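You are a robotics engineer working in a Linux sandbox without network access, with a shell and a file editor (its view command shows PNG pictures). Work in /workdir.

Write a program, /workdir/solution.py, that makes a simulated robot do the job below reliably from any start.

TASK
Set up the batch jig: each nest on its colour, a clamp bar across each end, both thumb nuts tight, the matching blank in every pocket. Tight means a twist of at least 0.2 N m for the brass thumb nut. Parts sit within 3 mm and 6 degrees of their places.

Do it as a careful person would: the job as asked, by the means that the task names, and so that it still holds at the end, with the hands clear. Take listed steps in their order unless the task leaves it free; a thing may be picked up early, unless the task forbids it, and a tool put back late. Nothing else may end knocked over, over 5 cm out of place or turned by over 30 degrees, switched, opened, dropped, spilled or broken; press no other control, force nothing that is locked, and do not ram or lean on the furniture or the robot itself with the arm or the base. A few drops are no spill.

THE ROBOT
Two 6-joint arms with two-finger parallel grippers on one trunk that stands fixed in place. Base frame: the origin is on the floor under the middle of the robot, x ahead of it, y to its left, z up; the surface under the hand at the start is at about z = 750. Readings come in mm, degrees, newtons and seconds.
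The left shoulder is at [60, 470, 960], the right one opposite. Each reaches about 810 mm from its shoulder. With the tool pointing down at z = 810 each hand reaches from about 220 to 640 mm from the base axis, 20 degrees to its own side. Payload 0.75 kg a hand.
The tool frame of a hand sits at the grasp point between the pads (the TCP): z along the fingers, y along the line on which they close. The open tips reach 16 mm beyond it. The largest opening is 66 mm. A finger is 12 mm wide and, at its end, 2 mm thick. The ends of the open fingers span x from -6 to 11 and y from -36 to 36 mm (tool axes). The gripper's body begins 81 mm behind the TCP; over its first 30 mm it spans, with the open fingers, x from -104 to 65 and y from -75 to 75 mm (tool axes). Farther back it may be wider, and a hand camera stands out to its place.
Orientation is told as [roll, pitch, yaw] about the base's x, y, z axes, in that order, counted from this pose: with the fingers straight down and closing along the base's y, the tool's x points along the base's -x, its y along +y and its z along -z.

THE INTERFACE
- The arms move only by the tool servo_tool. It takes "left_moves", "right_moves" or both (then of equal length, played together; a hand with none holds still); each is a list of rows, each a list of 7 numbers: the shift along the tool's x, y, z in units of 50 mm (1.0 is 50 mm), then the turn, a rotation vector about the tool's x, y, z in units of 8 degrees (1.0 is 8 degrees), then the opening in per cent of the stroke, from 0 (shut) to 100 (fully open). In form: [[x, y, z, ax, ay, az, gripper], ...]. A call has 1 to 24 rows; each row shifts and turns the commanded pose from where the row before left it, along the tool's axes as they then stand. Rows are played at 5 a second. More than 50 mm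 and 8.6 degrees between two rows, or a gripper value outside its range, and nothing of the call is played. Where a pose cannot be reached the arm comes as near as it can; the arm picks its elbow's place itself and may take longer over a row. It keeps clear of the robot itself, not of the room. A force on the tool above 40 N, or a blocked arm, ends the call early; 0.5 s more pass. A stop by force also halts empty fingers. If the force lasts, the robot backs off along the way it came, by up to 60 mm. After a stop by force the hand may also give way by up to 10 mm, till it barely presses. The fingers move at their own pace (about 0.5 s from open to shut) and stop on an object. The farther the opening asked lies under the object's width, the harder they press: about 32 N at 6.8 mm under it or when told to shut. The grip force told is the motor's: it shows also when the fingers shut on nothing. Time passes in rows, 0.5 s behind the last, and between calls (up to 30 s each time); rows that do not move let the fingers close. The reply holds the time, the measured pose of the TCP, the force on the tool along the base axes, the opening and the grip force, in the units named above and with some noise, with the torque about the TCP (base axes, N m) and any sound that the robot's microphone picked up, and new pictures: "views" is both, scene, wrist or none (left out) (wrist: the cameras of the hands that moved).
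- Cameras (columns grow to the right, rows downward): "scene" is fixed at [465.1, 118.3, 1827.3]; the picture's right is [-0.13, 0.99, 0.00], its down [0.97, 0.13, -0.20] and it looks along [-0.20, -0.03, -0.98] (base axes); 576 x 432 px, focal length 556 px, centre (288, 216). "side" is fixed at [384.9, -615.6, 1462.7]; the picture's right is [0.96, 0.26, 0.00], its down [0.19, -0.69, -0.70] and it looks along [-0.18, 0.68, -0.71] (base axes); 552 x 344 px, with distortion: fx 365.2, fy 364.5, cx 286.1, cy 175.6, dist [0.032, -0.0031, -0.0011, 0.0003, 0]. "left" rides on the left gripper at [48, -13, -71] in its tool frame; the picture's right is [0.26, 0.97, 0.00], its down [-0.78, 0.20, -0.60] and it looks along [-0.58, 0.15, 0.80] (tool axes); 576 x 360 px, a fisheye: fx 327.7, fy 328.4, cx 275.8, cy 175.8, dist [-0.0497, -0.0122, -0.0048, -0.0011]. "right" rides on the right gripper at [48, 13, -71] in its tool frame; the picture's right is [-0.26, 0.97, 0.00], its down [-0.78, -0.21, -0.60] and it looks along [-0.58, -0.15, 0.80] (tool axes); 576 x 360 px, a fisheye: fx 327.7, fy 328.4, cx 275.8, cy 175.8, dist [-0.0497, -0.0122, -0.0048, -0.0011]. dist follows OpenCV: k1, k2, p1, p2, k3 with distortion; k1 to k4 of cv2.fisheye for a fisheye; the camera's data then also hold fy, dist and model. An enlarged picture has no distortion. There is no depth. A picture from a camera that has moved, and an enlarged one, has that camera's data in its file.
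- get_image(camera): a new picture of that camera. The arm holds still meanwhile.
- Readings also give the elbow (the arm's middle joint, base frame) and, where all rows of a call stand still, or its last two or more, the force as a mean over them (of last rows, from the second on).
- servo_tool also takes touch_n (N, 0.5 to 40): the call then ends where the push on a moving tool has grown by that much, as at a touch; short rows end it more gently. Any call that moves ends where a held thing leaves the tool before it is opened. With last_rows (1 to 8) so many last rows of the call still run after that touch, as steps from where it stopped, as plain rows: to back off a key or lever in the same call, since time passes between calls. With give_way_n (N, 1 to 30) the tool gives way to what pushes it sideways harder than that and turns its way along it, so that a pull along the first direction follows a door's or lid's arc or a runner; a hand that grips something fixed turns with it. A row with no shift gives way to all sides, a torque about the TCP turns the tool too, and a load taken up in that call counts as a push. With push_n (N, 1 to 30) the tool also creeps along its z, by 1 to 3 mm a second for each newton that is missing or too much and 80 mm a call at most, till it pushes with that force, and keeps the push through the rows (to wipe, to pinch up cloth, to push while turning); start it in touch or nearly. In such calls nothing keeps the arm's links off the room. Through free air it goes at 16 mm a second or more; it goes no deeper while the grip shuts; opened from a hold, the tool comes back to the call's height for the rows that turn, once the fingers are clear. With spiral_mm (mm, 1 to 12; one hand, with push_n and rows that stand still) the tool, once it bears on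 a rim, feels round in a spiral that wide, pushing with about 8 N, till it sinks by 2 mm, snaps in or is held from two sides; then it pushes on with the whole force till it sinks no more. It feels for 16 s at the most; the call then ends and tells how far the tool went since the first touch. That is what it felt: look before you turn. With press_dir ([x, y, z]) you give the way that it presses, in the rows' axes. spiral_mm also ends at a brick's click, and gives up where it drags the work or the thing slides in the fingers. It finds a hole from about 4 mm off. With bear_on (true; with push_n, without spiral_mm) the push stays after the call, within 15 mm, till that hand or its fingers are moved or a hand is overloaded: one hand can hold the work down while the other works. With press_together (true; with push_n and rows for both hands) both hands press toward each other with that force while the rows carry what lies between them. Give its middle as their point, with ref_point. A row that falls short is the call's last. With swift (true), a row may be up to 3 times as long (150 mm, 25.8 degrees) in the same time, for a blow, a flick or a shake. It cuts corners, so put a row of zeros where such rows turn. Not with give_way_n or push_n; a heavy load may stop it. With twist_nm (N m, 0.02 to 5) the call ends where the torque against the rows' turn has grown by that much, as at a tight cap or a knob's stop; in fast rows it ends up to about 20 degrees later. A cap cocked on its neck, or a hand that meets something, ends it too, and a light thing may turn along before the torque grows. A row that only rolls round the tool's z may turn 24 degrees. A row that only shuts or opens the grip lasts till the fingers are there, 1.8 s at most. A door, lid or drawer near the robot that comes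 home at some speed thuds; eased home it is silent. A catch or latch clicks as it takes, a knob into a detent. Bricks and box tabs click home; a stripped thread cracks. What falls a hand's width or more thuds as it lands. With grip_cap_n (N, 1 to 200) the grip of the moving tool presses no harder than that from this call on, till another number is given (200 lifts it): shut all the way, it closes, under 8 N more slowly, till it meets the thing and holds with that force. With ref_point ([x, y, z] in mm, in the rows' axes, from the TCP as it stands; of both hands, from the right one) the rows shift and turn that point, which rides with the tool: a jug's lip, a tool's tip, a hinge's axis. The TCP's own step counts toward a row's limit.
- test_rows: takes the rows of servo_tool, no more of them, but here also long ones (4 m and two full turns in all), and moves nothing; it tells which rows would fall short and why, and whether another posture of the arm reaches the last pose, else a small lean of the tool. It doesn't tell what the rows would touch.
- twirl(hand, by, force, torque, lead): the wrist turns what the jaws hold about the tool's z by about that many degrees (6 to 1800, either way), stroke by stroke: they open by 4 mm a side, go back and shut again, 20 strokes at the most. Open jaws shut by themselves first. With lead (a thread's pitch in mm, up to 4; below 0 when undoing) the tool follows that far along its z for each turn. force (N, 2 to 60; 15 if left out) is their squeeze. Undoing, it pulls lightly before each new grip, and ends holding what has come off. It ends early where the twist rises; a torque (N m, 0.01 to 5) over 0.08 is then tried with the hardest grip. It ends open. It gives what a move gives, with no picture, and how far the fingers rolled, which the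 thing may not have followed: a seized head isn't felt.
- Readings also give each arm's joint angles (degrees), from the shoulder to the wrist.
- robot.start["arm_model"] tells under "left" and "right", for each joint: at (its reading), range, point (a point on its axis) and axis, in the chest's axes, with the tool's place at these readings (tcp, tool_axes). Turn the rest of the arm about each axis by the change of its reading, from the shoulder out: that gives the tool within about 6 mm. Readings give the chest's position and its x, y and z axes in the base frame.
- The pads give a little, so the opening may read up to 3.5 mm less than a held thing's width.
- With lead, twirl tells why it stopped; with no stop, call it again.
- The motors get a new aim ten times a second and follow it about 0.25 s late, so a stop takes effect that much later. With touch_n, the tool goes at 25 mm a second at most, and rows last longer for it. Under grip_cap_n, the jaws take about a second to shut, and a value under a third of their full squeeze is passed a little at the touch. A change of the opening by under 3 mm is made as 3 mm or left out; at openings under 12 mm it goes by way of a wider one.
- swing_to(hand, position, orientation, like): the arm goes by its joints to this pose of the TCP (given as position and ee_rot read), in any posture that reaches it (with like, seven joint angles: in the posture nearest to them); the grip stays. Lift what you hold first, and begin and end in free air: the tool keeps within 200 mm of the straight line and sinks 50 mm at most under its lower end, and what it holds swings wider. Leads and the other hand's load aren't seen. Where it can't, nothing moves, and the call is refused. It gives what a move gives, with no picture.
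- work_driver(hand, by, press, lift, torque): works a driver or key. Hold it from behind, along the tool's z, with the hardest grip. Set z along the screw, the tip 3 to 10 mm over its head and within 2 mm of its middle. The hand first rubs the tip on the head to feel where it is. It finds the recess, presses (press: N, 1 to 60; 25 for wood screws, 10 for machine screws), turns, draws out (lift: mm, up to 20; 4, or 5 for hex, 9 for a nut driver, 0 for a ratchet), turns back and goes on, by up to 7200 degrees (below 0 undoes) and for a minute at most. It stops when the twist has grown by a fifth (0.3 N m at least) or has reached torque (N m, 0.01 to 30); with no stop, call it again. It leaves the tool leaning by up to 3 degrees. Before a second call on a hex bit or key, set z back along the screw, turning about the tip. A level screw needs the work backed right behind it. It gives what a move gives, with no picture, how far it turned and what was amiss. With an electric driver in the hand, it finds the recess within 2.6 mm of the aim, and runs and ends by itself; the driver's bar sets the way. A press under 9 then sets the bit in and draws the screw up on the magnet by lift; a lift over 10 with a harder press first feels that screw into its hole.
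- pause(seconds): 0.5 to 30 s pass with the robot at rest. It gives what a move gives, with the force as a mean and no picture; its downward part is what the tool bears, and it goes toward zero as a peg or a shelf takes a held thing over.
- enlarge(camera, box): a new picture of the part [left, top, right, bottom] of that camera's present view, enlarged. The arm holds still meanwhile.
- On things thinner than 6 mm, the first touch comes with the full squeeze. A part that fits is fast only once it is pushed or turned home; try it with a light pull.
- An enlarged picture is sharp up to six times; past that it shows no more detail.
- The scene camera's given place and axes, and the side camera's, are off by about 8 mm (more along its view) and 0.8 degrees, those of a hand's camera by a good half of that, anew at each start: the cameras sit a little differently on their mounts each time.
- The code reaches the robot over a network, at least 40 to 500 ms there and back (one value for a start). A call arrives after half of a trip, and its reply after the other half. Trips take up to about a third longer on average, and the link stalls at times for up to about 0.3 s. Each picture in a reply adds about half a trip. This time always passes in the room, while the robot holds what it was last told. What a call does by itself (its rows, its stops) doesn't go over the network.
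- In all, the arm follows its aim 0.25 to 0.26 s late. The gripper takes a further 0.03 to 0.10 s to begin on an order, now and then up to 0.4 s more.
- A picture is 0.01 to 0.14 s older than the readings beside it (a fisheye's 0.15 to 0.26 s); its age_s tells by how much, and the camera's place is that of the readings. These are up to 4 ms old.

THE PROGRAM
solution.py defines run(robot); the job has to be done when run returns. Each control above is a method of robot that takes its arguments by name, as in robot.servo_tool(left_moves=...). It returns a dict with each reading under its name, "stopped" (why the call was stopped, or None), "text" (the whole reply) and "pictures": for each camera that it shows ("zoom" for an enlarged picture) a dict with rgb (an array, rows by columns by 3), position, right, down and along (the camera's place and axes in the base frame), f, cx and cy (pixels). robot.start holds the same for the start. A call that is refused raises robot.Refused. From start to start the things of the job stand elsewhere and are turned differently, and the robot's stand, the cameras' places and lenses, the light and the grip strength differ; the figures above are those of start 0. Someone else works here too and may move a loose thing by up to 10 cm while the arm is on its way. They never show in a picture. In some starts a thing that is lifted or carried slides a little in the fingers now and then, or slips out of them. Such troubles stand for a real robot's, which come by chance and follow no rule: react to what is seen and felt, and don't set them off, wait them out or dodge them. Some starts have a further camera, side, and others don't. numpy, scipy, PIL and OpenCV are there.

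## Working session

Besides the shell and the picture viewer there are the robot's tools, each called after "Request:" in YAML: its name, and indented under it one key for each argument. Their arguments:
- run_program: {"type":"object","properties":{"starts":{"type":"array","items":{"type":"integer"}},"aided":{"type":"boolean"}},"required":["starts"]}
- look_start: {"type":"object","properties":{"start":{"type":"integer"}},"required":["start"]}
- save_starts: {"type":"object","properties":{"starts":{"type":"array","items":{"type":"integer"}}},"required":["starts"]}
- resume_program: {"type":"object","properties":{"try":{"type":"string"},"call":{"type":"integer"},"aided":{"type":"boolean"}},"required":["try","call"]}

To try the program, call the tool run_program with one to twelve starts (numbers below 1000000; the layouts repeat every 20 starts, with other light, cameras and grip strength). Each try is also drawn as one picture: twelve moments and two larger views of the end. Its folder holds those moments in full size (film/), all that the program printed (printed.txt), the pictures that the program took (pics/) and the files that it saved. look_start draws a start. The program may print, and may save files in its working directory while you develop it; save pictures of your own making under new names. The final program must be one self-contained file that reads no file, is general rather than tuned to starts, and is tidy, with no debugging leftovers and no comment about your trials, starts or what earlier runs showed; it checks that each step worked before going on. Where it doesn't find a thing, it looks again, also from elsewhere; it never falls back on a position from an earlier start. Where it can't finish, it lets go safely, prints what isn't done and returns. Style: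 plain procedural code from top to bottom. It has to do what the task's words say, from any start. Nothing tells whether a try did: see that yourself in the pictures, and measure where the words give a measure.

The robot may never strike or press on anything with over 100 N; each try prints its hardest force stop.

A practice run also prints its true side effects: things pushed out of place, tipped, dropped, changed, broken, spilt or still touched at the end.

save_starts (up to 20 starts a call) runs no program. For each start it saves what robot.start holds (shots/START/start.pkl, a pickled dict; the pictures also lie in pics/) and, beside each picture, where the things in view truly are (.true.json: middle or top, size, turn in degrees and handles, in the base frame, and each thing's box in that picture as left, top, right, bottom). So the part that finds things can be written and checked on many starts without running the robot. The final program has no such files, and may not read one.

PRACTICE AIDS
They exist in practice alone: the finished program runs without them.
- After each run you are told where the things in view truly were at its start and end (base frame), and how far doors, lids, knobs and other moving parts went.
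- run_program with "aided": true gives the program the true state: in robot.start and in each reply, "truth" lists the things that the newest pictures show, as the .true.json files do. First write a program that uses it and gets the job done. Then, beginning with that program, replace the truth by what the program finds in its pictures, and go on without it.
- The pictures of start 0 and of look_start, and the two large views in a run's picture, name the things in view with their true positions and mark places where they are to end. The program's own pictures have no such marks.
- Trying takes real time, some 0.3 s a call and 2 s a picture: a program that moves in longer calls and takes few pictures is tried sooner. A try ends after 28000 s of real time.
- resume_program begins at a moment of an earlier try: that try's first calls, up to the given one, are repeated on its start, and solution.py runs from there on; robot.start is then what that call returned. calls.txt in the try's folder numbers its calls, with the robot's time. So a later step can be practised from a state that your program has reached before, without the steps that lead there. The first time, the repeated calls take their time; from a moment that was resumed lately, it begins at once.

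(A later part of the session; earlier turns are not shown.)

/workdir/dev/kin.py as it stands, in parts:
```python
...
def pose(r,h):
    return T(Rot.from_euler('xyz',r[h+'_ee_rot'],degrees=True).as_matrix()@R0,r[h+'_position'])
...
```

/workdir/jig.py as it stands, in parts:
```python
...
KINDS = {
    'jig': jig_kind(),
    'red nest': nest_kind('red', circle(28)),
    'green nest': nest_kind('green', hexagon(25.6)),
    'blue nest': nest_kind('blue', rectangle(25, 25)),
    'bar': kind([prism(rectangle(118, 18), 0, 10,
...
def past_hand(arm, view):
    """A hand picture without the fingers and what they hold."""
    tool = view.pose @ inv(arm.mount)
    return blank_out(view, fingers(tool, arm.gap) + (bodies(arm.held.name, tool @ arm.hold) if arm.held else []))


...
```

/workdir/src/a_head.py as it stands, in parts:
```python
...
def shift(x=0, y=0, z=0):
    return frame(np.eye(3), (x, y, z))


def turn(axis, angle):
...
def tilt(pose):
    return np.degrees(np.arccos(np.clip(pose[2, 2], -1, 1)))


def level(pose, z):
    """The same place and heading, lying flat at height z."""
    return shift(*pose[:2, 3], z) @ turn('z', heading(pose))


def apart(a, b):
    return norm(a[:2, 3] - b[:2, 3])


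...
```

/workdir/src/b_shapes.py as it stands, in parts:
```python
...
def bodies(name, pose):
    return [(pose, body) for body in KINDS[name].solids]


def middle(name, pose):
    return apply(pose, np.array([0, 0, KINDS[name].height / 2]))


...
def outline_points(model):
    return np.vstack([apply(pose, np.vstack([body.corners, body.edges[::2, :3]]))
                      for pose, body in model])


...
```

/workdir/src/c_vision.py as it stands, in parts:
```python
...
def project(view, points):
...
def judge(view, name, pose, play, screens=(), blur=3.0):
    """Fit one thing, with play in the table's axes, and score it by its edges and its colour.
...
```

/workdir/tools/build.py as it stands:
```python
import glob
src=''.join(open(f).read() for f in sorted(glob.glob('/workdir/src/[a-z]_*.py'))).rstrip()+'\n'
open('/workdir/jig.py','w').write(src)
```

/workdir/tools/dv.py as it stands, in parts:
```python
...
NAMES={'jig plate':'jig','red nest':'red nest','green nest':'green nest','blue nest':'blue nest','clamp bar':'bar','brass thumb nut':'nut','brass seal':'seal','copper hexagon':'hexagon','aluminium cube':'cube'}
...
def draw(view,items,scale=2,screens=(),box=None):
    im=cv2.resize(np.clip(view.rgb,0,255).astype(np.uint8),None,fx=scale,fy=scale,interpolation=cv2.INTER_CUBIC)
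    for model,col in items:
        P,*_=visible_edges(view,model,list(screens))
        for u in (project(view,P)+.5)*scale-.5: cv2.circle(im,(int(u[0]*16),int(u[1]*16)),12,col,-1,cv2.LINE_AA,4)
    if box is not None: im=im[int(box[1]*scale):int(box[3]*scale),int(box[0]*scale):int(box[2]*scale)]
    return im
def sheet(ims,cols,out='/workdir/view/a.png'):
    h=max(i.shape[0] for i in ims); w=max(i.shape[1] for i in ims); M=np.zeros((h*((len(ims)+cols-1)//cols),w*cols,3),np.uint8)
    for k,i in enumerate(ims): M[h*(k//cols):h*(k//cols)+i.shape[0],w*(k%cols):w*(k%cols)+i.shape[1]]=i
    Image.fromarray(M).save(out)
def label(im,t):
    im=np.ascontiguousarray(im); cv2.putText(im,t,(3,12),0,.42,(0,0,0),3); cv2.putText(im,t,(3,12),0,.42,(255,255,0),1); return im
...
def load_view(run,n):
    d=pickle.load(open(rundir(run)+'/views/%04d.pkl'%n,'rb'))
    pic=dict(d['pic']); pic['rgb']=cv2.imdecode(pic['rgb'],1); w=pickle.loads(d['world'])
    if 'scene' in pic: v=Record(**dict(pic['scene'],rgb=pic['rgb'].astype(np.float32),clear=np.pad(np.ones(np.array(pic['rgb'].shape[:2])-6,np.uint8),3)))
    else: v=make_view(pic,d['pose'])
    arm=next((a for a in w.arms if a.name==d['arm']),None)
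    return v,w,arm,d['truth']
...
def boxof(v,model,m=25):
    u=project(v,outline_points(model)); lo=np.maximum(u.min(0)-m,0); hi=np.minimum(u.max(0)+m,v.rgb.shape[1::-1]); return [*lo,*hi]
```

Request:
run_program:
  starts: [1,4,7,10,13,18]
  aided: true

```text
start 1: the program ran to its end; ended at 1818 s after 1118 calls; force stops 0; side effects: jig nut0 on the floor; picture: runs/036_start1/film.png
truly, at the start (base frame, mm): jig plate middle [440.0, 140.0, 771.0], turned -90.0 degrees; red nest middle [409.0, 384.0, 755.0], turned 8.0 degrees; brass seal middle [327.0, -40.0, 762.0], turned 34.0 degrees; brass seal middle [499.0, -139.0, 762.0], turned 53.0 degrees; brass seal middle [345.0, -177.0, 762.0], turned 103.0 degrees; blue nest middle [388.0, 463.0, 755.0], turned -1.0 degrees; aluminium cube middle [325.0, 119.0, 762.0], turned 9.0 degrees; aluminium cube middle [315.0, -95.0, 762.0], turned 129.0 degrees; aluminium cube middle [411.0, -31.0, 762.0], turned 81.0 degrees; green nest middle [420.0, 312.0, 755.0], turned 0.0 degrees; copper hexagon middle [312.0, 254.0, 762.0], turned -27.0 degrees; copper hexagon middle [408.0, -111.0, 762.0], turned 160.0 degrees; copper hexagon middle [361.0, -264.0, 762.0], turned 65.0 degrees; clamp bar middle [466.0, -194.0, 755.0], turned 7.0 degrees; clamp bar middle [463.0, -295.0, 755.0], turned 44.0 degrees; brass thumb nut middle [289.0, -144.0, 760.0], turned -163.0 degrees
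truly, at the end (base frame, mm): jig plate middle [440.0, 140.0, 771.0], turned -90.0 degrees; red nest middle [409.0, 384.0, 755.0], turned 8.0 degrees; brass seal middle [327.0, -40.0, 762.0], turned 34.0 degrees; brass seal middle [499.0, -139.0, 762.0], turned 53.0 degrees; brass seal middle [308.0, -209.0, 762.0], turned 119.0 degrees; blue nest middle [388.0, 463.0, 755.0], turned -1.0 degrees; aluminium cube middle [325.0, 119.0, 762.0], turned 9.0 degrees; aluminium cube middle [315.0, -95.0, 762.0], turned 129.0 degrees; aluminium cube middle [411.0, -31.0, 762.0], turned 81.0 degrees; green nest middle [420.0, 312.0, 755.0], turned 0.0 degrees; copper hexagon middle [312.0, 254.0, 762.0], turned -27.0 degrees; copper hexagon middle [303.0, 80.0, 762.0], turned -89.0 degrees; copper hexagon middle [361.0, -264.0, 762.0], turned 65.0 degrees; clamp bar middle [466.0, -194.0, 755.0], turned 7.0 degrees; clamp bar middle [463.0, -295.0, 755.0], turned 44.0 degrees; brass thumb nut middle [-898.0, 1189.0, 13.0], turned -32.0 degrees
1117 1817.9 END done 4/16 real 2095s cpu 550s

start 4: the program ran to its end; ended at 2527 s after 1592 calls; force stops 0; side effects: none; picture: runs/036_start4/film.png
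truly, at the start (base frame, mm): jig plate middle [390.0, 90.0, 771.0], turned -90.0 degrees; red nest middle [345.0, 332.0, 755.0], turned 1.0 degrees; brass seal middle [266.0, 188.0, 762.0], turned -175.0 degrees; brass seal middle [436.0, -61.0, 762.0], turned -156.0 degrees; brass seal middle [395.0, -283.0, 762.0], turned 0.0 degrees; blue nest middle [362.0, 415.0, 755.0], turned 9.0 degrees; aluminium cube middle [267.0, -157.0, 762.0], turned 114.0 degrees; aluminium cube middle [260.0, -359.0, 762.0], turned -161.0 degrees; aluminium cube middle [269.0, -82.0, 762.0], turned 37.0 degrees; green nest middle [367.0, 243.0, 755.0], turned 1.0 degrees; copper hexagon middle [317.0, -163.0, 762.0], turned -21.0 degrees; copper hexagon middle [274.0, 48.0, 762.0], turned -92.0 degrees; copper hexagon middle [452.0, -211.0, 762.0], turned 100.0 degrees; clamp bar middle [386.0, -174.0, 755.0], turned -103.0 degrees; clamp bar middle [346.0, -417.0, 755.0], turned -177.0 degrees; brass thumb nut middle [321.0, -262.0, 760.0], turned -126.0 degrees
truly, at the end (base frame, mm): jig plate middle [390.0, 90.0, 771.0], turned -90.0 degrees; red nest middle [345.0, 332.0, 755.0], turned 1.0 degrees; brass seal middle [266.0, 188.0, 762.0], turned -175.0 degrees; brass seal middle [270.0, -302.0, 762.0], turned -121.0 degrees; brass seal middle [395.0, -283.0, 762.0], turned 0.0 degrees; blue nest middle [362.0, 415.0, 755.0], turned 9.0 degrees; aluminium cube middle [267.0, -157.0, 762.0], turned 114.0 degrees; aluminium cube middle [260.0, -359.0, 762.0], turned -161.0 degrees; aluminium cube middle [261.0, -75.0, 762.0], turned 24.0 degrees; green nest middle [367.0, 243.0, 755.0], turned 1.0 degrees; copper hexagon middle [317.0, -163.0, 762.0], turned -21.0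 degrees; copper hexagon middle [356.0, -88.0, 762.0], turned 89.0 degrees; copper hexagon middle [452.0, -211.0, 762.0], turned 100.0 degrees; clamp bar middle [386.0, -174.0, 755.0], turned -103.0 degrees; clamp bar middle [346.0, -417.0, 755.0], turned -177.0 degrees; brass thumb nut middle [141.0, -123.0, 59.0], turned 157.0 degrees
1591 2527.0 END done 8/16 real 3112s cpu 718s

start 7: the program ran to its end; ended at 2497 s after 1498 calls; force stops 0; side effects: none; picture: runs/036_start7/film.png
truly, at the start (base frame, mm): jig plate middle [440.0, 40.0, 771.0], turned -90.0 degrees; red nest middle [419.0, 315.0, 755.0], turned 4.0 degrees; brass seal middle [391.0, -125.0, 762.0], turned 21.0 degrees; brass seal middle [513.0, -435.0, 762.0], turned -25.0 degrees; brass seal middle [452.0, -219.0, 762.0], turned -88.0 degrees; blue nest middle [387.0, 390.0, 755.0], turned 5.0 degrees; aluminium cube middle [421.0, -405.0, 762.0], turned -172.0 degrees; aluminium cube middle [309.0, -355.0, 762.0], turned 6.0 degrees; aluminium cube middle [377.0, -213.0, 762.0], turned 43.0 degrees; green nest middle [423.0, 217.0, 755.0], turned 1.0 degrees; copper hexagon middle [314.0, -164.0, 762.0], turned -22.0 degrees; copper hexagon middle [327.0, -63.0, 762.0], turned -151.0 degrees; copper hexagon middle [367.0, -408.0, 762.0], turned 76.0 degrees; clamp bar middle [461.0, -286.0, 755.0], turned -9.0 degrees; clamp bar middle [460.0, -349.0, 755.0], turned 18.0 degrees; brass thumb nut middle [314.0, -258.0, 760.0], turned -172.0 degrees
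truly, at the end (base frame, mm): jig plate middle [440.0, 40.0, 771.0], turned -90.0 degrees; red nest middle [419.0, 315.0, 755.0], turned 4.0 degrees; brass seal middle [419.0, -208.0, 762.0], turned -126.0 degrees; brass seal middle [513.0, -435.0, 762.0], turned -25.0 degrees; brass seal middle [431.0, -168.0, 762.0], turned -45.0 degrees; blue nest middle [387.0, 390.0, 755.0], turned 5.0 degrees; aluminium cube middle [421.0, -405.0, 762.0], turned -172.0 degrees; aluminium cube middle [309.0, -355.0, 762.0], turned 6.0 degrees; aluminium cube middle [377.0, -213.0, 762.0], turned 43.0 degrees; green nest middle [423.0, 217.0, 755.0], turned 1.0 degrees; copper hexagon middle [314.0, -164.0, 762.0], turned -22.0 degrees; copper hexagon middle [311.0, -25.0, 762.0], turned -1.0 degrees; copper hexagon middle [367.0, -408.0, 762.0], turned 76.0 degrees; clamp bar middle [461.0, -286.0, 755.0], turned -9.0 degrees; clamp bar middle [460.0, -349.0, 755.0], turned 18.0 degrees; brass thumb nut middle [192.0, 114.0, 59.0], turned 180.0 degrees
1498 2496.8 END done 8/16 real 3031s cpu 707s

start 10: the program ran to its end; ended at 2280 s after 1595 calls; force stops 0; side effects: none; picture: runs/036_start10/film.png
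truly, at the start (base frame, mm): jig plate middle [390.0, 90.0, 771.0], turned -90.0 degrees; red nest middle [370.0, 333.0, 755.0], turned 0.0 degrees; brass seal middle [258.0, 137.0, 762.0], turned -145.0 degrees; brass seal middle [418.0, -67.0, 762.0], turned 53.0 degrees; brass seal middle [439.0, -179.0, 762.0], turned -86.0 degrees; blue nest middle [362.0, 393.0, 755.0], turned 1.0 degrees; aluminium cube middle [354.0, -91.0, 762.0], turned -163.0 degrees; aluminium cube middle [407.0, -126.0, 762.0], turned -118.0 degrees; aluminium cube middle [321.0, -166.0, 762.0], turned -111.0 degrees; green nest middle [362.0, 266.0, 755.0], turned 6.0 degrees; copper hexagon middle [308.0, -269.0, 762.0], turned -85.0 degrees; copper hexagon middle [264.0, 78.0, 762.0], turned 90.0 degrees; copper hexagon middle [261.0, 6.0, 762.0], turned -139.0 degrees; clamp bar middle [416.0, -239.0, 755.0], turned -3.0 degrees; clamp bar middle [325.0, -412.0, 755.0], turned -73.0 degrees; brass thumb nut middle [309.0, -88.0, 760.0], turned -85.0 degrees
truly, at the end (base frame, mm): jig plate middle [390.0, 90.0, 771.0], turned -90.0 degrees; red nest middle [370.0, 333.0, 755.0], turned 0.0 degrees; brass seal middle [258.0, 137.0, 762.0], turned -145.0 degrees; brass seal middle [278.0, -327.0, 762.0], turned -127.0 degrees; brass seal middle [439.0, -179.0, 762.0], turned -86.0 degrees; blue nest middle [362.0, 393.0, 755.0], turned 1.0 degrees; aluminium cube middle [354.0, -91.0, 762.0], turned -163.0 degrees; aluminium cube middle [407.0, -126.0, 762.0], turned -118.0 degrees; aluminium cube middle [321.0, -166.0, 762.0], turned -111.0 degrees; green nest middle [362.0, 266.0, 755.0], turned 6.0 degrees; copper hexagon middle [308.0, -269.0, 762.0], turned -85.0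 degrees; copper hexagon middle [264.0, 78.0, 762.0], turned 90.0 degrees; copper hexagon middle [272.0, -111.0, 762.0], turned -59.0 degrees; clamp bar middle [416.0, -239.0, 755.0], turned -3.0 degrees; clamp bar middle [325.0, -412.0, 755.0], turned -73.0 degrees; brass thumb nut middle [317.0, -122.0, 762.0], turned -25.0 degrees
1595 2279.9 END done 4/16 real 2728s cpu 806s

start 13: the program ran to its end; ended at 1084 s after 952 calls; force stops 0; side effects: none; picture: runs/036_start13/film.png
truly, at the start (base frame, mm): jig plate middle [440.0, 90.0, 771.0], turned -90.0 degrees; red nest middle [405.0, 323.0, 755.0], turned 0.0 degrees; brass seal middle [318.0, 192.0, 762.0], turned 24.0 degrees; brass seal middle [329.0, -121.0, 762.0], turned 106.0 degrees; brass seal middle [310.0, 20.0, 762.0], turned 130.0 degrees; blue nest middle [426.0, 408.0, 755.0], turned -8.0 degrees; aluminium cube middle [324.0, -222.0, 762.0], turned 94.0 degrees; aluminium cube middle [495.0, -112.0, 762.0], turned -103.0 degrees; aluminium cube middle [507.0, -352.0, 762.0], turned 45.0 degrees; green nest middle [442.0, 251.0, 755.0], turned 2.0 degrees; copper hexagon middle [389.0, -104.0, 762.0], turned -128.0 degrees; copper hexagon middle [321.0, -35.0, 762.0], turned -159.0 degrees; copper hexagon middle [388.0, -165.0, 762.0], turned 125.0 degrees; clamp bar middle [457.0, -242.0, 755.0], turned 3.0 degrees; clamp bar middle [378.0, -387.0, 755.0], turned -82.0 degrees; brass thumb nut middle [482.0, -189.0, 760.0], turned 84.0 degrees
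truly, at the end (base frame, mm): jig plate middle [440.0, 90.0, 771.0], turned -90.0 degrees; red nest middle [405.0, 323.0, 755.0], turned 0.0 degrees; brass seal middle [325.0, 174.0, 762.0], turned 170.0 degrees; brass seal middle [329.0, -350.0, 762.0], turned 28.0 degrees; brass seal middle [326.0, 16.0, 762.0], turned 88.0 degrees; blue nest middle [426.0, 408.0, 755.0], turned -8.0 degrees; aluminium cube middle [324.0, -222.0, 762.0], turned 94.0 degrees; aluminium cube middle [502.0, -71.0, 762.0], turned -13.0 degrees; aluminium cube middle [507.0, -352.0, 762.0], turned 45.0 degrees; green nest middle [442.0, 251.0, 755.0], turned 2.0 degrees; copper hexagon middle [425.0, -78.0, 762.0], turned -30.0 degrees; copper hexagon middle [326.0, -160.0, 762.0], turned -150.0 degrees; copper hexagon middle [388.0, -165.0, 762.0], turned 125.0 degrees; clamp bar middle [457.0, -242.0, 755.0], turned 3.0 degrees; clamp bar middle [378.0, -387.0, 755.0], turned -82.0 degrees; brass thumb nut middle [412.0, -313.0, 760.0], turned -123.0 degrees
 948 1084.4 END done 10/16 real 1402s cpu 282s

start 18: the program ran to its end; ended at 3957 s after 2445 calls; force stops 0; side effects: none; picture: runs/036_start18/film.png
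truly, at the start (base frame, mm): jig plate middle [440.0, 140.0, 771.0], turned -90.0 degrees; red nest middle [421.0, 378.0, 755.0], turned -6.0 degrees; brass seal middle [373.0, -25.0, 762.0], turned 96.0 degrees; brass seal middle [300.0, -207.0, 762.0], turned -108.0 degrees; brass seal middle [504.0, -54.0, 762.0], turned 169.0 degrees; blue nest middle [428.0, 451.0, 755.0], turned 2.0 degrees; aluminium cube middle [358.0, -347.0, 762.0], turned 104.0 degrees; aluminium cube middle [313.0, 3.0, 762.0], turned -139.0 degrees; aluminium cube middle [311.0, 217.0, 762.0], turned 56.0 degrees; green nest middle [390.0, 308.0, 755.0], turned -1.0 degrees; copper hexagon middle [356.0, -83.0, 762.0], turned -172.0 degrees; copper hexagon middle [334.0, -295.0, 762.0], turned -167.0 degrees; copper hexagon middle [482.0, -127.0, 762.0], turned -100.0 degrees; clamp bar middle [466.0, -199.0, 755.0], turned 0.0 degrees; clamp bar middle [361.0, -145.0, 755.0], turned -10.0 degrees; brass thumb nut middle [315.0, 65.0, 760.0], turned 82.0 degrees
truly, at the end (base frame, mm): jig plate middle [440.0, 140.0, 771.0], turned -90.0 degrees; red nest middle [421.0, 378.0, 755.0], turned -6.0 degrees; brass seal middle [354.0, 12.0, 762.0], turned -16.0 degrees; brass seal middle [345.0, -77.0, 762.0], turned 156.0 degrees; brass seal middle [509.0, -104.0, 762.0], turned 169.0 degrees; blue nest middle [428.0, 451.0, 755.0], turned 2.0 degrees; aluminium cube middle [358.0, -347.0, 762.0], turned 104.0 degrees; aluminium cube middle [316.0, 19.0, 762.0], turned 89.0 degrees; aluminium cube middle [320.0, 145.0, 762.0], turned 165.0 degrees; green nest middle [390.0, 308.0, 755.0], turned -1.0 degrees; copper hexagon middle [314.0, 91.0, 762.0], turned 180.0 degrees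; copper hexagon middle [334.0, -295.0, 762.0], turned -167.0 degrees; copper hexagon middle [482.0, -127.0, 762.0], turned -100.0 degrees; clamp bar middle [466.0, -199.0, 755.0], turned 0.0 degrees; clamp bar middle [361.0, -145.0, 755.0], turned -10.0 degrees; brass thumb nut middle [317.0, -83.0, 762.0], turned 97.0 degrees
2442 3957.0 END done 10/16 real 4200s cpu 1272s
```

```bash
cd /workdir; for s in 1 4 7 13; do echo "=== $s"; grep -h "CASE\|RECOVERED\|DROPPED\|TROUBLE\|PRINT\|STOPPED\|STUCK\|CANNOT\|plan ->\|SOUND" runs/036_start$s/log.txt | grep -v "VERIFY\|FORGET" | cut -c1-135 | uniq -f2 | head -48; done
```

```text
=== 1
  65   92.5 RECOVERED 0
  65   92.5 CASE 0 nut 2
 135  180.9 RECOVERED 1
 135  180.9 CASE 1 seal 1
 176  244.6 plan -> nut STAGE [335.2  50.  763. ] h-135.0 t90.0 cost 8.44 | ('left', 135, 0) cant q [  43.   47.   82.   43.   63. -117
 193  272.3 plan -> nut STAGE [300.6 195.4 750. ] h-105.0 t0.0 cost 4.32 | ('left', -45, 0) q [ 63.  46.  90. -27.  85. -30.] 
 200  282.2 plan -> nut STAGE [300.6 195.4 750. ] h60.0 t0.0 cost 4.70 | ('left', 45, 0) q [ 65.  41.  99. -35.  77. 146.] 
 222  311.8 plan -> seal STAGE [ 300.6 -212.6  750. ] h0.0 t0.0 cost 3.92 | ('right', -45, 0) q [33. 48. 85. 23. 89. 21.] 
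 264  356.5 RECOVERED 2
 264  356.5 CASE 2 hexagon 1
 301  416.3 plan -> hexagon STAGE [300.6  75.4 750. ] h-150.0 t0.0 cost 4.30 | ('left', -45, 0) q [ 71.  60.  60. -31.  96. -42.] 
 337  455.4 RECOVERED 3
 337  455.4 CASE 3 nut 0
 351  481.8 DROPPED nut [349.71 170.67 810.45]
 352  483.0 SOUND heard: thud, thud, thud, thud
 434  627.9 PRINT Looking again: MISSING PART 15
 851 1346.6 plan -> nut STAGE [ 360.6 -176.6  750. ] h-15.0 t0.0 cost 4.65 | ('right', -45, 0) q [30. 55. 70. 30. 93. 33.] 
 855 1354.4     TROUBLE in locate : the nut is not where it was
 855 1354.4 PRINT Looking again: the nut is not where it was
 944 1519.5 PRINT Looking again: MISSING PART 15
1117 1817.9 PRINT Not done: red nest, green nest, blue nest, bar, bar, nut, hexagon, hexagon, hexagon, cube, cube, cube
=== 4
  67   89.6 RECOVERED 0
  67   89.6 CASE 0 nut 2
  91  124.7 CANNOT PLACE
 116  157.6 plan -> nut STAGE [ 311.8 -252.   750. ] h45.0 t0.0 cost 4.18 | ('right', -45, 0) q [41. 46. 89. -2. 89. -2.] 
 155  199.0 RECOVERED 1
 155  199.0 CASE 1 seal 1
 159  215.6     TROUBLE in locate : the seal is not where it was
 159  215.6 PRINT Looking again: the seal is not where it was
 199  263.0 RECOVERED 2
 199  263.0 CASE 2 hexagon 1
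 204  272.0     TROUBLE in locate : the hexagon is not where it was
 204  272.0 PRINT Looking again: the hexagon is not where it was
 244  319.9 RECOVERED 3
 244  319.9 CASE 3 nut 0
 258  338.2 DROPPED nut [ 328.97 -194.99  805.04]
 286  374.6 plan -> nut STAGE [308.8 -72.  763. ] h0.0 t90.0 cost 8.18 | ('right', 135, 0) q [ 74.  38. 109. -71.  46. 132.] (0 calls 3
 307  405.9 plan -> nut STAGE [ 275.8 -216.   750. ] h60.0 t0.0 cost 3.77 | ('right', -45, 0) q [52. 46. 90. -5. 89. -5.] 
 314  416.1 plan -> nut STAGE [ 311.8 -252.   750. ] h60.0 t0.0 cost 3.94 | ('right', -45, 0) q [ 46.  46.  91. -10.  87.  -9.] 
 357  466.4 RECOVERED 4
 357  466.4 CASE 4 seal 0
 372  486.3 DROPPED seal [436.7  -24.08 807.48]
 405  533.7 plan -> seal STAGE [ 275.8 -288.   750. ] h45.0 t0.0 cost 4.36 | ('right', -45, 0) q [ 41.  40. 103.  -3.  81.  -2.] 
 450  591.3 RECOVERED 5
 450  591.3 CASE 5 nut 0
 465  614.1 DROPPED nut [391.55  65.78 825.74]
 492  648.5 plan -> nut STAGE [308.8 -72.  763. ] h0.0 t90.0 cost 8.53 | ('right', 135, 0) q [ 74.  38. 109. -71.  46. 132.] (0 calls 3
 518  687.7 plan -> nut STAGE [ 299.8 -252.   750. ] h60.0 t0.0 cost 3.87 | ('right', -45, 0) q [47. 45. 94. -9. 86. -8.] 
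 563  742.3 RECOVERED 6
 563  742.3 CASE 6 hexagon 0
 575  758.8 DROPPED hexagon [321.84  28.12 808.67]
 602  794.0 plan -> hexagon STAGE [359.8 -72.  750. ] h-90.0 t0.0 cost 4.29 | ('right', 45, 0) q [ 66.  61.  58. -34.  92. 135.] 
 647  851.7 RECOVERED 7
 647  851.7 CASE 7 nut 0
 662  873.2 DROPPED nut [344.77 -76.95 813.04]
 663  874.5 SOUND heard: thud
 768 1064.0 PRINT Looking again: MISSING PART 15
1591 2527.0 PRINT Not done: red nest, green nest, blue nest, bar, bar, nut, cube, cube
=== 7
  67   98.6 RECOVERED 0
  67   98.6 CASE 0 nut 2
  98  146.8     TROUBLE in locate : the nut is not where it was
  98  146.8 PRINT Looking again: the nut is not where it was
 119  174.8 plan -> nut STAGE [298.7 141.3 750. ] h-150.0 t0.0 cost 4.33 | ('left', 45, 0) q [  35.   44.   95.   37.   70. -138.] 
 157  226.5 RECOVERED 1
 157  226.5 CASE 1 seal 1
 203  299.0 plan -> seal STAGE [ 418.7 -182.7  750. ] h-75.0 t0.0 cost 5.68 | ('right', 45, 0) q [ 53.  59.  61. -32.  90. 137.] 
 244  357.6 RECOVERED 2
 244  357.6 CASE 2 hexagon 1
 294  431.6 plan -> hexagon STAGE [298.7 -38.7 750. ] h-60.0 t0.0 cost 4.15 | ('right', -45, 0) q [44. 55. 71. 46. 73. 53.] 
 335  489.9 RECOVERED 3
 335  489.9 CASE 3 nut 0
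 346  507.8 DROPPED nut [414.7   39.71 814.44]
 369  537.3 plan -> nut STAGE [298.7 153.3 750. ] h-90.0 t0.0 cost 4.28 | ('left', -45, 0) q [ 63.  55.  71. -24.  94. -19.] 
 405  578.2 RECOVERED 4
 405  578.2 CASE 4 seal 0
 419  608.5 DROPPED seal [391.5  -90.68 812.07]
 446  643.0 plan -> seal STAGE [ 406.7 -218.7  750. ] h45.0 t0.0 cost 0.06 | ('right', 0, 0) q [37. 34. 98.  1. 46. -9.] 
 486  683.6 RECOVERED 5
 486  683.6 CASE 5 nut 0
 500  713.2 DROPPED nut [396.39  61.54 812.76]
 523  741.9 plan -> nut STAGE [298.7 153.3 750. ] h-90.0 t0.0 cost 4.29 | ('left', -45, 0) q [ 63.  55.  71. -24.  94. -19.] 
 559  781.3 RECOVERED 6
 559  781.3 CASE 6 hexagon 0
 563  798.0     TROUBLE in locate : the hexagon is not where it was
 563  798.0 PRINT Looking again: the hexagon is not where it was
 603  853.5 RECOVERED 7
 603  853.5 CASE 7 nut 0
 619  878.4 DROPPED nut [347.43 100.81 813.81]
 620  879.6 SOUND heard: thud
 723 1070.2 PRINT Looking again: MISSING PART 15
1498 2496.8 PRINT Not done: red nest, green nest, blue nest, bar, bar, nut, cube, cube
=== 13
  71   90.2 RECOVERED 0
  71   90.2 CASE 0 nut 2
  91  112.2 CANNOT PLACE
 124  153.4 plan -> nut STAGE [314.7  89.9 763. ] h90.0 t90.0 cost 8.61 | ('right', -270, 0) q [ 62.  60.  48.  12.  58. 149.] (0 calls
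 145  181.3 plan -> nut STAGE [329.7 125.9 750. ] h-120.0 t0.0 cost 3.95 | ('left', -45, 0) q [ 67.  51.  79. -32.  83. -39.] 
 152  191.5     TROUBLE in locate : the nut is not where it was
 152  191.5 PRINT Looking again: the nut is not where it was
 182  229.1 plan -> nut STAGE [329.7 125.9 750. ] h75.0 t0.0 cost 4.56 | ('left', 45, 0) q [ 63.  54.  70. -26.  93. 147.] 
 222  276.8 RECOVERED 1
 222  276.8 CASE 1 seal 1
 267  325.4 plan -> seal STAGE [ 329.7 -366.1  750. ] h45.0 t0.0 cost 3.63 | ('right', -45, 0) q [ 30.  42.  99.  -6.  82. -10.] 
 308  361.6 RECOVERED 2
 308  361.6 CASE 2 hexagon 1
 356  418.2 plan -> hexagon STAGE [ 329.7 -186.1  750. ] h60.0 t0.0 cost 4.24 | ('right', -45, 0) q [ 58.  53.  73. -17.  93. -25.] 
 360  424.4     TROUBLE in locate : the hexagon is not where it was
 360  424.4 PRINT Looking again: the hexagon is not where it was
 385  450.7 plan -> hexagon STAGE [ 329.7 -174.1  750. ] h90.0 t0.0 cost 4.60 | ('right', -45, 0) q [ 65.  47.  87. -32.  78. -36.] 
 428  497.1 RECOVERED 3
 428  497.1 CASE 3 nut 0
 443  516.8 DROPPED nut [374.19 116.42 804.64]
 471  550.8 plan -> nut STAGE [319.1 -67.5 763. ] h-45.0 t90.0 cost 7.94 | ('right', 135, 0) q [ 72.  56.  68. -35.  83. 131.] (0 calls
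 490  575.3 plan -> nut STAGE [ 413.7 -330.1  750. ] h75.0 t0.0 cost 4.01 | ('right', -45, 0) q [ 36.  49.  83. -22.  86. -28.] 
 536  622.5 RECOVERED 4
 536  622.5 CASE 4 seal 0
 547  638.0         TROUBLE in swing : a move was refused: it found no way there; nothing moved
 547  638.0 PRINT Looking again: a move was refused: it found no way there; nothing moved
 599  692.5 RECOVERED 5
 599  692.5 CASE 5 nut 0
 613  708.5 DROPPED nut [ 392.75 -126.15  813.6 ]
 655  752.3 RECOVERED 6
 655  752.3 CASE 6 hexagon 0
 668  767.2 DROPPED hexagon [403.02 -81.18 797.99]
 710  812.3 RECOVERED 7
 710  812.3 CASE 7 nut 0
 714  818.2     TROUBLE in locate : the nut is not where it was
 714  818.2 PRINT Looking again: the nut is not where it was
 739  848.5 plan -> nut STAGE [340.3 -88.7 763. ] h135.0 t90.0 cost 7.89 | ('right', 135, 0) cant q [  41.   43.   89.   46.   58. -120
 757  873.3 plan -> nut STAGE [ 329.7 -306.1  750. ] h45.0 t0.0 cost 3.59 | ('right', -45, 0) q [36. 46. 90. -2. 88. -6.] 
 803  921.2 RECOVERED 8
 803  921.2 CASE 8 cube 0
 816  936.6 DROPPED cube [485.24 -81.89 797.41]
 858  979.1 RECOVERED 9
 858  979.1 CASE 9 seal 0
 875 1000.3 DROPPED seal [386.   126.96 812.75]
 903 1031.7 plan -> seal STAGE [329.7 161.9 750. ] h-120.0 t0.0 cost 4.10 | ('left', -45, 0) q [ 65.  46.  90. -34.  78. -36.] 
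 945 1078.1 RECOVERED 10
 948 1084.4 PRINT Not done: red nest, green nest, blue nest, bar, bar, nut
```

```bash
cd /workdir; for s in 10 18; do echo "=== $s"; grep -h "CASE\|RECOVERED\|DROPPED\|PRINT\|STOPPED\|STUCK\|CANNOT\|plan ->\|SOUND" runs/036_start$s/log.txt | grep -v "VERIFY\|FORGET" | cut -c1-125 | head -64; done
```

```text
=== 10
 148  172.8 RECOVERED 0
 148  172.8 CASE 0 nut 2
 276  303.7 PRINT Looking again: MISSING PART 15
 372  414.6 plan -> nut STAGE [294.8 -87.1 763. ] h0.0 t90.0 cost 8.33 | ('right', 135, 0) cant q [ 71.  34. 108. -56.  42. 1
 391  436.1 plan -> nut STAGE [ 273.8 -171.1  750. ] h180.0 t0.0 cost 4.69 | ('right', 45, 0) q [  39.   46.   88.   28.   86
 430  477.1 RECOVERED 1
 430  477.1 CASE 1 seal 1
 544  591.5 plan -> seal STAGE [ 273.8 -327.1  750. ] h-15.0 t0.0 cost 3.91 | ('right', -45, 0) q [ 15.  36. 113.  24.  75.  
 654  699.5 RECOVERED 2
 654  699.5 CASE 2 hexagon 1
 702  749.6 plan -> hexagon STAGE [ 273.8 -111.1  750. ] h60.0 t0.0 cost 4.53 | ('right', -45, 0) q [ 67.  60.  59. -15. 104.
 738  780.4 RECOVERED 3
 738  780.4 CASE 3 nut 0
 754  804.0 DROPPED nut [ 320.95 -115.96  806.14]
 851  991.0 PRINT Looking again: MISSING PART 15
 947 1147.3 PRINT Looking again: MISSING PART 15
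1043 1296.6 PRINT Looking again: MISSING PART 15
1130 1462.9 plan -> nut STAGE [309.8 -87.1 750. ] h180.0 t0.0 cost 6.27 | ('right', 45, 0) q [  43.   60.   58.   31.   98. -
1135 1477.5 PRINT Looking again: the nut is not where it was
1224 1637.9 PRINT Looking again: MISSING PART 15
1320 1795.5 PRINT Looking again: MISSING PART 15
1407 1965.3 plan -> nut STAGE [273.8 -39.1 750. ] h150.0 t0.0 cost 6.94 | ('right', 45, 0) q [  46.   50.   80.   48.   73. -
1412 1979.6 PRINT Looking again: the nut is not where it was
1505 2116.3 PRINT Looking again: MISSING PART 15
1592 2274.2 PRINT Looking again: MISSING PART 15
1595 2279.9 PRINT Not done: red nest, green nest, blue nest, bar, bar, nut, hexagon, hexagon, hexagon, cube, cube, cube
=== 18
  64   82.7 RECOVERED 0
  64   82.7 CASE 0 nut 2
 133  166.5 RECOVERED 1
 133  166.5 CASE 1 seal 1
 137  182.5 PRINT Looking again: the seal is not where it was
 162  205.3 RECOVERED 2
 162  205.3 CASE 2 hexagon 1
 198  259.6 plan -> hexagon STAGE [355.4 -86.4 750. ] h90.0 t0.0 cost 4.39 | ('right', -45, 0) q [ 67.  59.  62. -36.  90. -4
 202  267.9 plan -> hexagon STAGE [355.4 -86.4 750. ] h90.0 t0.0 cost 4.29 | ('right', -45, 0) q [ 67.  59.  62. -36.  90. -4
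 232  295.2 RECOVERED 3
 232  295.2 CASE 3 nut 0
 236  308.6 PRINT Looking again: the nut is not where it was
 254  331.4 plan -> nut STAGE [330. -61. 763.] h-108.4 t90.0 cost 8.22 | ('right', -135, 0) cant q [43. 43. 90. 41. 57. 61.] 
 274  360.1 plan -> nut STAGE [ 451.4 -218.4  750. ] h90.0 t0.0 cost 4.22 | ('right', -45, 0) q [ 46.  60.  61. -32.  94. -38
 281  368.1 PRINT Looking again: the nut is not where it was
 472  696.2 plan -> nut STAGE [330. -61. 763.] h-108.4 t90.0 cost 7.42 | ('right', -135, 0) cant q [43. 43. 90. 41. 57. 61.] 
 477  709.4 PRINT Looking again: the nut is not where it was
 577  876.6 plan -> nut STAGE [451.4 -17.4 763. ] h-153.4 t90.0 cost 8.65 | ('right', -135, 0) cant q [41. 49. 78. 43. 38. 98
 582  890.3 PRINT Looking again: the nut is not where it was
 678 1047.4 plan -> nut STAGE [322.4  69.6 763. ] h-63.4 t90.0 cost 8.21 | ('left', 270, 0) q [ 58.  41.  85.   3.  55. -30.]
 682 1056.9 PRINT Looking again: the nut is not where it was
 775 1205.6 RECOVERED 4
 775 1205.6 CASE 4 seal 0
 790 1226.6 DROPPED seal [382.75  -3.24 807.66]
 887 1383.4 plan -> nut STAGE [330. -61. 763.] h-108.4 t90.0 cost 7.95 | ('right', -135, 0) cant q [43. 43. 90. 41. 57. 61.] 
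 892 1397.4 PRINT Looking again: the nut is not where it was
1088 1726.2 plan -> nut STAGE [330. -61. 763.] h-108.4 t90.0 cost 7.43 | ('right', -135, 0) cant q [43. 43. 90. 41. 57. 61.] 
1093 1739.4 PRINT Looking again: the nut is not where it was
1189 1899.2 plan -> nut STAGE [308.8 -39.7 763. ] h-45.0 t90.0 cost 8.25 | ('right', 135, 0) cant q [ 72.  51.  72. -34.  76.
1194 1912.4 PRINT Looking again: the nut is not where it was
1293 2075.2 RECOVERED 5
1293 2075.2 CASE 5 nut 0
1298 2085.0 PRINT Looking again: the nut is not where it was
1357 2183.9 plan -> nut STAGE [319.4 177.6 750. ] h60.0 t0.0 cost 4.11 | ('left', 45, 0) q [ 66.  46.  89. -32.  79. 145.] 
1361 2191.9 plan -> nut STAGE [319.4 141.6 750. ] h75.0 t0.0 cost 5.49 | ('left', 45, 0) q [ 65.  55.  69. -24.  94. 149.] 
1472 2369.0 RECOVERED 6
1472 2369.0 CASE 6 hexagon 0
1488 2390.5 DROPPED hexagon [440.42 135.88 827.35]
1587 2555.1 plan -> hexagon STAGE [319.4 105.6 750. ] h-60.0 t0.0 cost 0.22 | ('left', 8, 0) q [ 54.  32. 101.   4.  40.  -5.
1604 2576.8 plan -> nut STAGE [319.4 273.6 750. ] h-120.0 t0.0 cost 5.78 | ('left', -45, 0) q [ 61.  36. 112. -38.  67. -29.]
1609 2583.0 PRINT Looking again: the nut is not where it was
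1799 2892.2 RECOVERED 7
1799 2892.2 CASE 7 nut 0
1804 2902.3 PRINT Looking again: the nut is not where it was
1994 3218.7 RECOVERED 8
1994 3218.7 CASE 8 cube 0
2010 3241.7 DROPPED cube [383.38  86.5  818.31]
2115 3412.7 plan -> cube STAGE [319.4  33.6 750. ] h0.0 t0.0 cost 0.15 | ('left', 0, 0) q [59. 46. 73.  3. 61. 60.] 
2231 3596.4 RECOVERED 9
2231 3596.4 CASE 9 seal 0
2246 3617.8 DROPPED seal [367.69 -89.93 811.01]
2439 3949.6 RECOVERED 10
2442 3957.0 PRINT Not done: red nest, green nest, blue nest, bar, bar, nut
```

```bash
cd /workdir/tools; cat > an78.py <<'EOF'
from dv import *
import re
ims=[]
for f in sorted(glob.glob('/workdir/runs/%s*/log.txt'%sys.argv[1])):
    run=f.split('/')[-2]; last=None; k=0
    for l in open(f):
        m=re.search(r" pick (\S+(?: nest)?) \[(.*?)\] h(\S+) t(\S+) (\(.*?\))",l)
        if m: last=m
        if 'TROUBLE in locate' in l and k<6:
            k+=1; n=int(l.split()[0]); v,w,arm,truth=load_view(run,n); c=np.array([float(x) for x in last[2].split()])
            p=min((p for p in w.parts if p.name==last[1]),key=lambda p:norm(p.pose[:3,3]-c))
            u=project(v,middle(p.name,p.pose)[None])[0]; r=80
            a=draw(past_hand(arm,v),[(bodies(p.name,p.pose),(0,255,255))],1)
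            a=np.pad(a,((r+60,r+60),(r+60,r+60),(0,0)))[int(u[1])+60:int(u[1])+60+2*r,int(u[0])+60:int(u[0])+60+2*r]
            ims.append(label(cv2.resize(a,None,fx=1.5,fy=1.5,interpolation=cv2.INTER_CUBIC),'%s %d %s t%s %s'%(run[9:],n,last[1][:3],last[4],last[5][2]+last[5].split(',')[1])))
sheet(ims,5)
EOF
python an78.py 036
```

```text
(no output)
```

View /workdir/view/a.png

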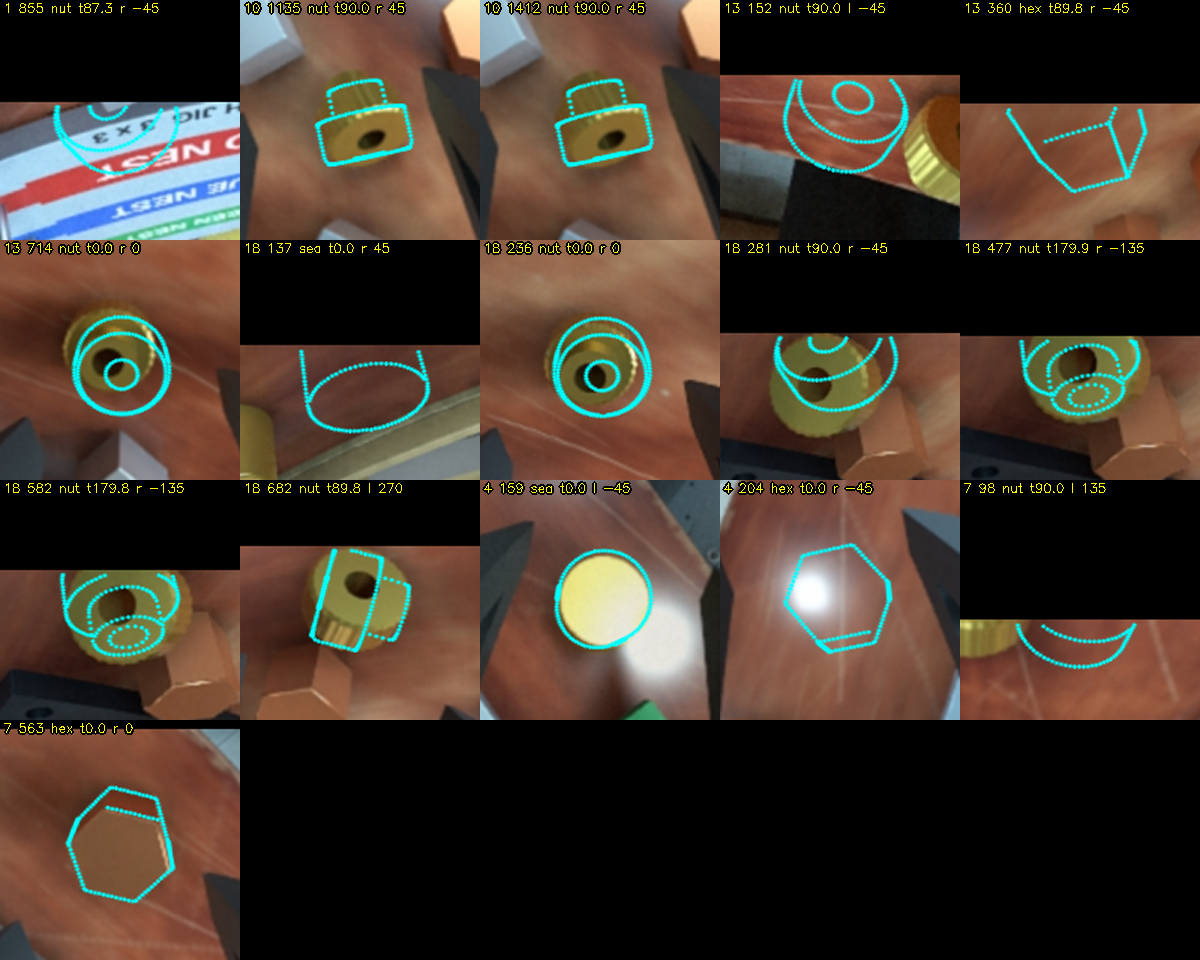

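```bash
cd /workdir/tools; cat > an79.py <<'EOF'
from dv import *
ims=[]
for run,n,name,c in [('036_start10',1135,'nut',None),('036_start18',682,'nut',None),('036_start18',582,'nut',None),('036_start4',159,'seal',None),('036_start7',563,'hexagon',None),('036_start13',714,'nut',None),('036_start18',236,'nut',None)]:
    v,w,arm,truth=load_view(run,n); v=past_hand(arm,v); tool=v.pose@inv(arm.mount)
    p=min((p for p in w.parts if p.name==name),key=lambda p:apart(p.pose,tool)); c=middle(name,p.pose)
    starts=[shift(c[0]+x,c[1]+y,763)@turn('z',a)@turn('y',t)@shift(z=-10.5) for x in(-4,0,4) for y in(-4,0,4) for a in range(0,360,20) for t in (62,)] if n in(1135,682,582) else [shift(x,y)@level(p.pose,750)@r for x in(-4,0,4) for y in(-4,0,4) for r in KINDS[name].rests[::2]]
    f=max((judge(v,name,s,[4]*6,(),5) for s in starts),key=lambda f:f.score)
    print(run,n,name,'%.2f %.2f'%(f.score,f.share),'t%.1f'%tilt(f.pose),middle(name,f.pose),'low %.1f'%outline_points(bodies(name,f.pose))[:,2].min(),'eye',(v.pose[:3,3]-c).round(),[ (t['centre'],t['foot_top_z'],t['tilt']) for t in truth if NAMES.get(t['name'])==name and norm(t['centre'][:2]-c[:2])<30])
    ims.append(label(draw(v,[(bodies(name,f.pose),(0,255,255))],2,box=boxof(v,bodies(name,f.pose))),str(n)))
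sheet(ims,4)
EOF
python an79.py; grep -h "calibrate ->" ../runs/036_start4/log.txt | cut -c1-200; grep -h "locate ->" ../runs/036*/log.txt | awk '{print $8,$9,$10}' | wc -l;  grep -c look_closer ../runs/036*/log.txt; sed -n 1,40p ../runs/036_start10/log.txt | grep "look_closer\|seal\|nut" | cut -c1-170
```

```text
036_start10 1135 nut 0.62 0.63 t61.4 [ 318.56 -122.54  761.55] low 749.3 eye [ -4.  21. 144.] [([317.0, -122.0, 762.0], [743.0, 781.0], 61)]
036_start18 682 nut 0.66 0.78 t61.9 [324.2  -63.35 762.88] low 750.6 eye [-58.  19. 116.] [([319.0, -77.0, 762.0], [743.0, 781.0], 62)]
036_start18 582 nut 0.66 0.79 t62.2 [325.5  -63.27 763.36] low 751.0 eye [-52.  77.  71.] [([319.0, -77.0, 762.0], [743.0, 781.0], 62)]
036_start4 159 seal 0.66 0.88 t7.5 [270.87 203.64 757.95] low 744.3 eye [ 27.   9. 149.] [([266.0, 188.0, 762.0], [750.0, 774.0], 0)]
036_start7 563 hexagon 0.65 0.66 t18.2 [301.28 -33.32 759.43] low 743.6 eye [-36. -29. 133.] [([311.0, -25.0, 762.0], [750.0, 774.0], 0)]
036_start13 714 nut 0.76 0.67 t179.0 [ 457.54 -154.19  759.69] low 749.0 eye [-45. -26. 135.] []
036_start18 236 nut 0.78 0.69 t179.3 [426.09 -73.86 761.48] low 750.8 eye [-45. -27. 134.] [([420.0, -88.0, 760.0], [750.0, 771.0], 180)]
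  41   50.5   calibrate -> left off [ 0.2  -0.19 -0.64  0.56 -3.04  0.75] base [-8.55 18.18 -2.85] mount [  2.47  -2.24 -11.59  -0.    -0.06  -0.45] (25 calls 4.8s)
  67   89.6   calibrate -> right off [ 0.36 -0.28  0.06 -0.09  0.28 -0.29] base [ 7.77 15.55 -0.13] mount [-1.51  3.68 -2.38  0.37 -0.38 -0.01] (26 calls 4.9s)
78
../runs/036_start1/log.txt:146
../runs/036_start10/log.txt:256
../runs/036_start13/log.txt:32
../runs/036_start18/log.txt:353
../runs/036_start4/log.txt:191
../runs/036_start7/log.txt:180
  70   85.2   look_closer -> [ 307.08 -271.37  750.03] ['hexagon 0.62 [ 307. -269.]'] 
  75   91.7   look_closer -> [421.83  98.95 750.  ] [] 
  79   95.0   look_closer -> [296.83  98.95 750.  ] ['hexagon 0.96 [267.  78.]'] 
  84  102.1   look_closer -> [421.83 -21.05 750.  ] [] 
  89  108.9   look_closer -> [421.83 218.95 750.  ] ['hexagon 0.51 [411. 263.]'] 
  94  115.5   look_closer -> [296.83 -21.05 750.  ] ['hexagon 0.91 [264.   6.]'] 
  99  122.4   look_closer -> [296.83 218.95 750.  ] [] 
 104  129.0   look_closer -> [ 421.83 -141.05  750.  ] [] 
 108  132.2   look_closer -> [ 296.83 -141.05  750.  ] [] 
 113  138.6   look_closer -> [421.83 338.95 750.  ] [] 
 117  141.9   look_closer -> [296.83 338.95 750.  ] [] 
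 122  147.9   look_closer -> [ 421.83 -261.05  750.  ] [] 
 127  153.8   look_closer -> [421.83 458.95 750.  ] [] 
 131  157.1   look_closer -> [296.83 458.95 750.  ] [] 
 136  162.7   look_closer -> [ 421.83 -381.05  750.  ] [] 
 140  166.1   look_closer -> [ 296.83 -381.05  750.  ] [] 
 144  169.4   look_closer -> [ 421.83 -501.05  750.  ] [] 
 148  172.8   look_closer -> [ 296.83 -501.05  750.  ] [] 
      nut [309.4 -89.8 750. ] h-0.7 t0.0
      seal [260.4 137.7 750. ] h0.8 t0.0
```

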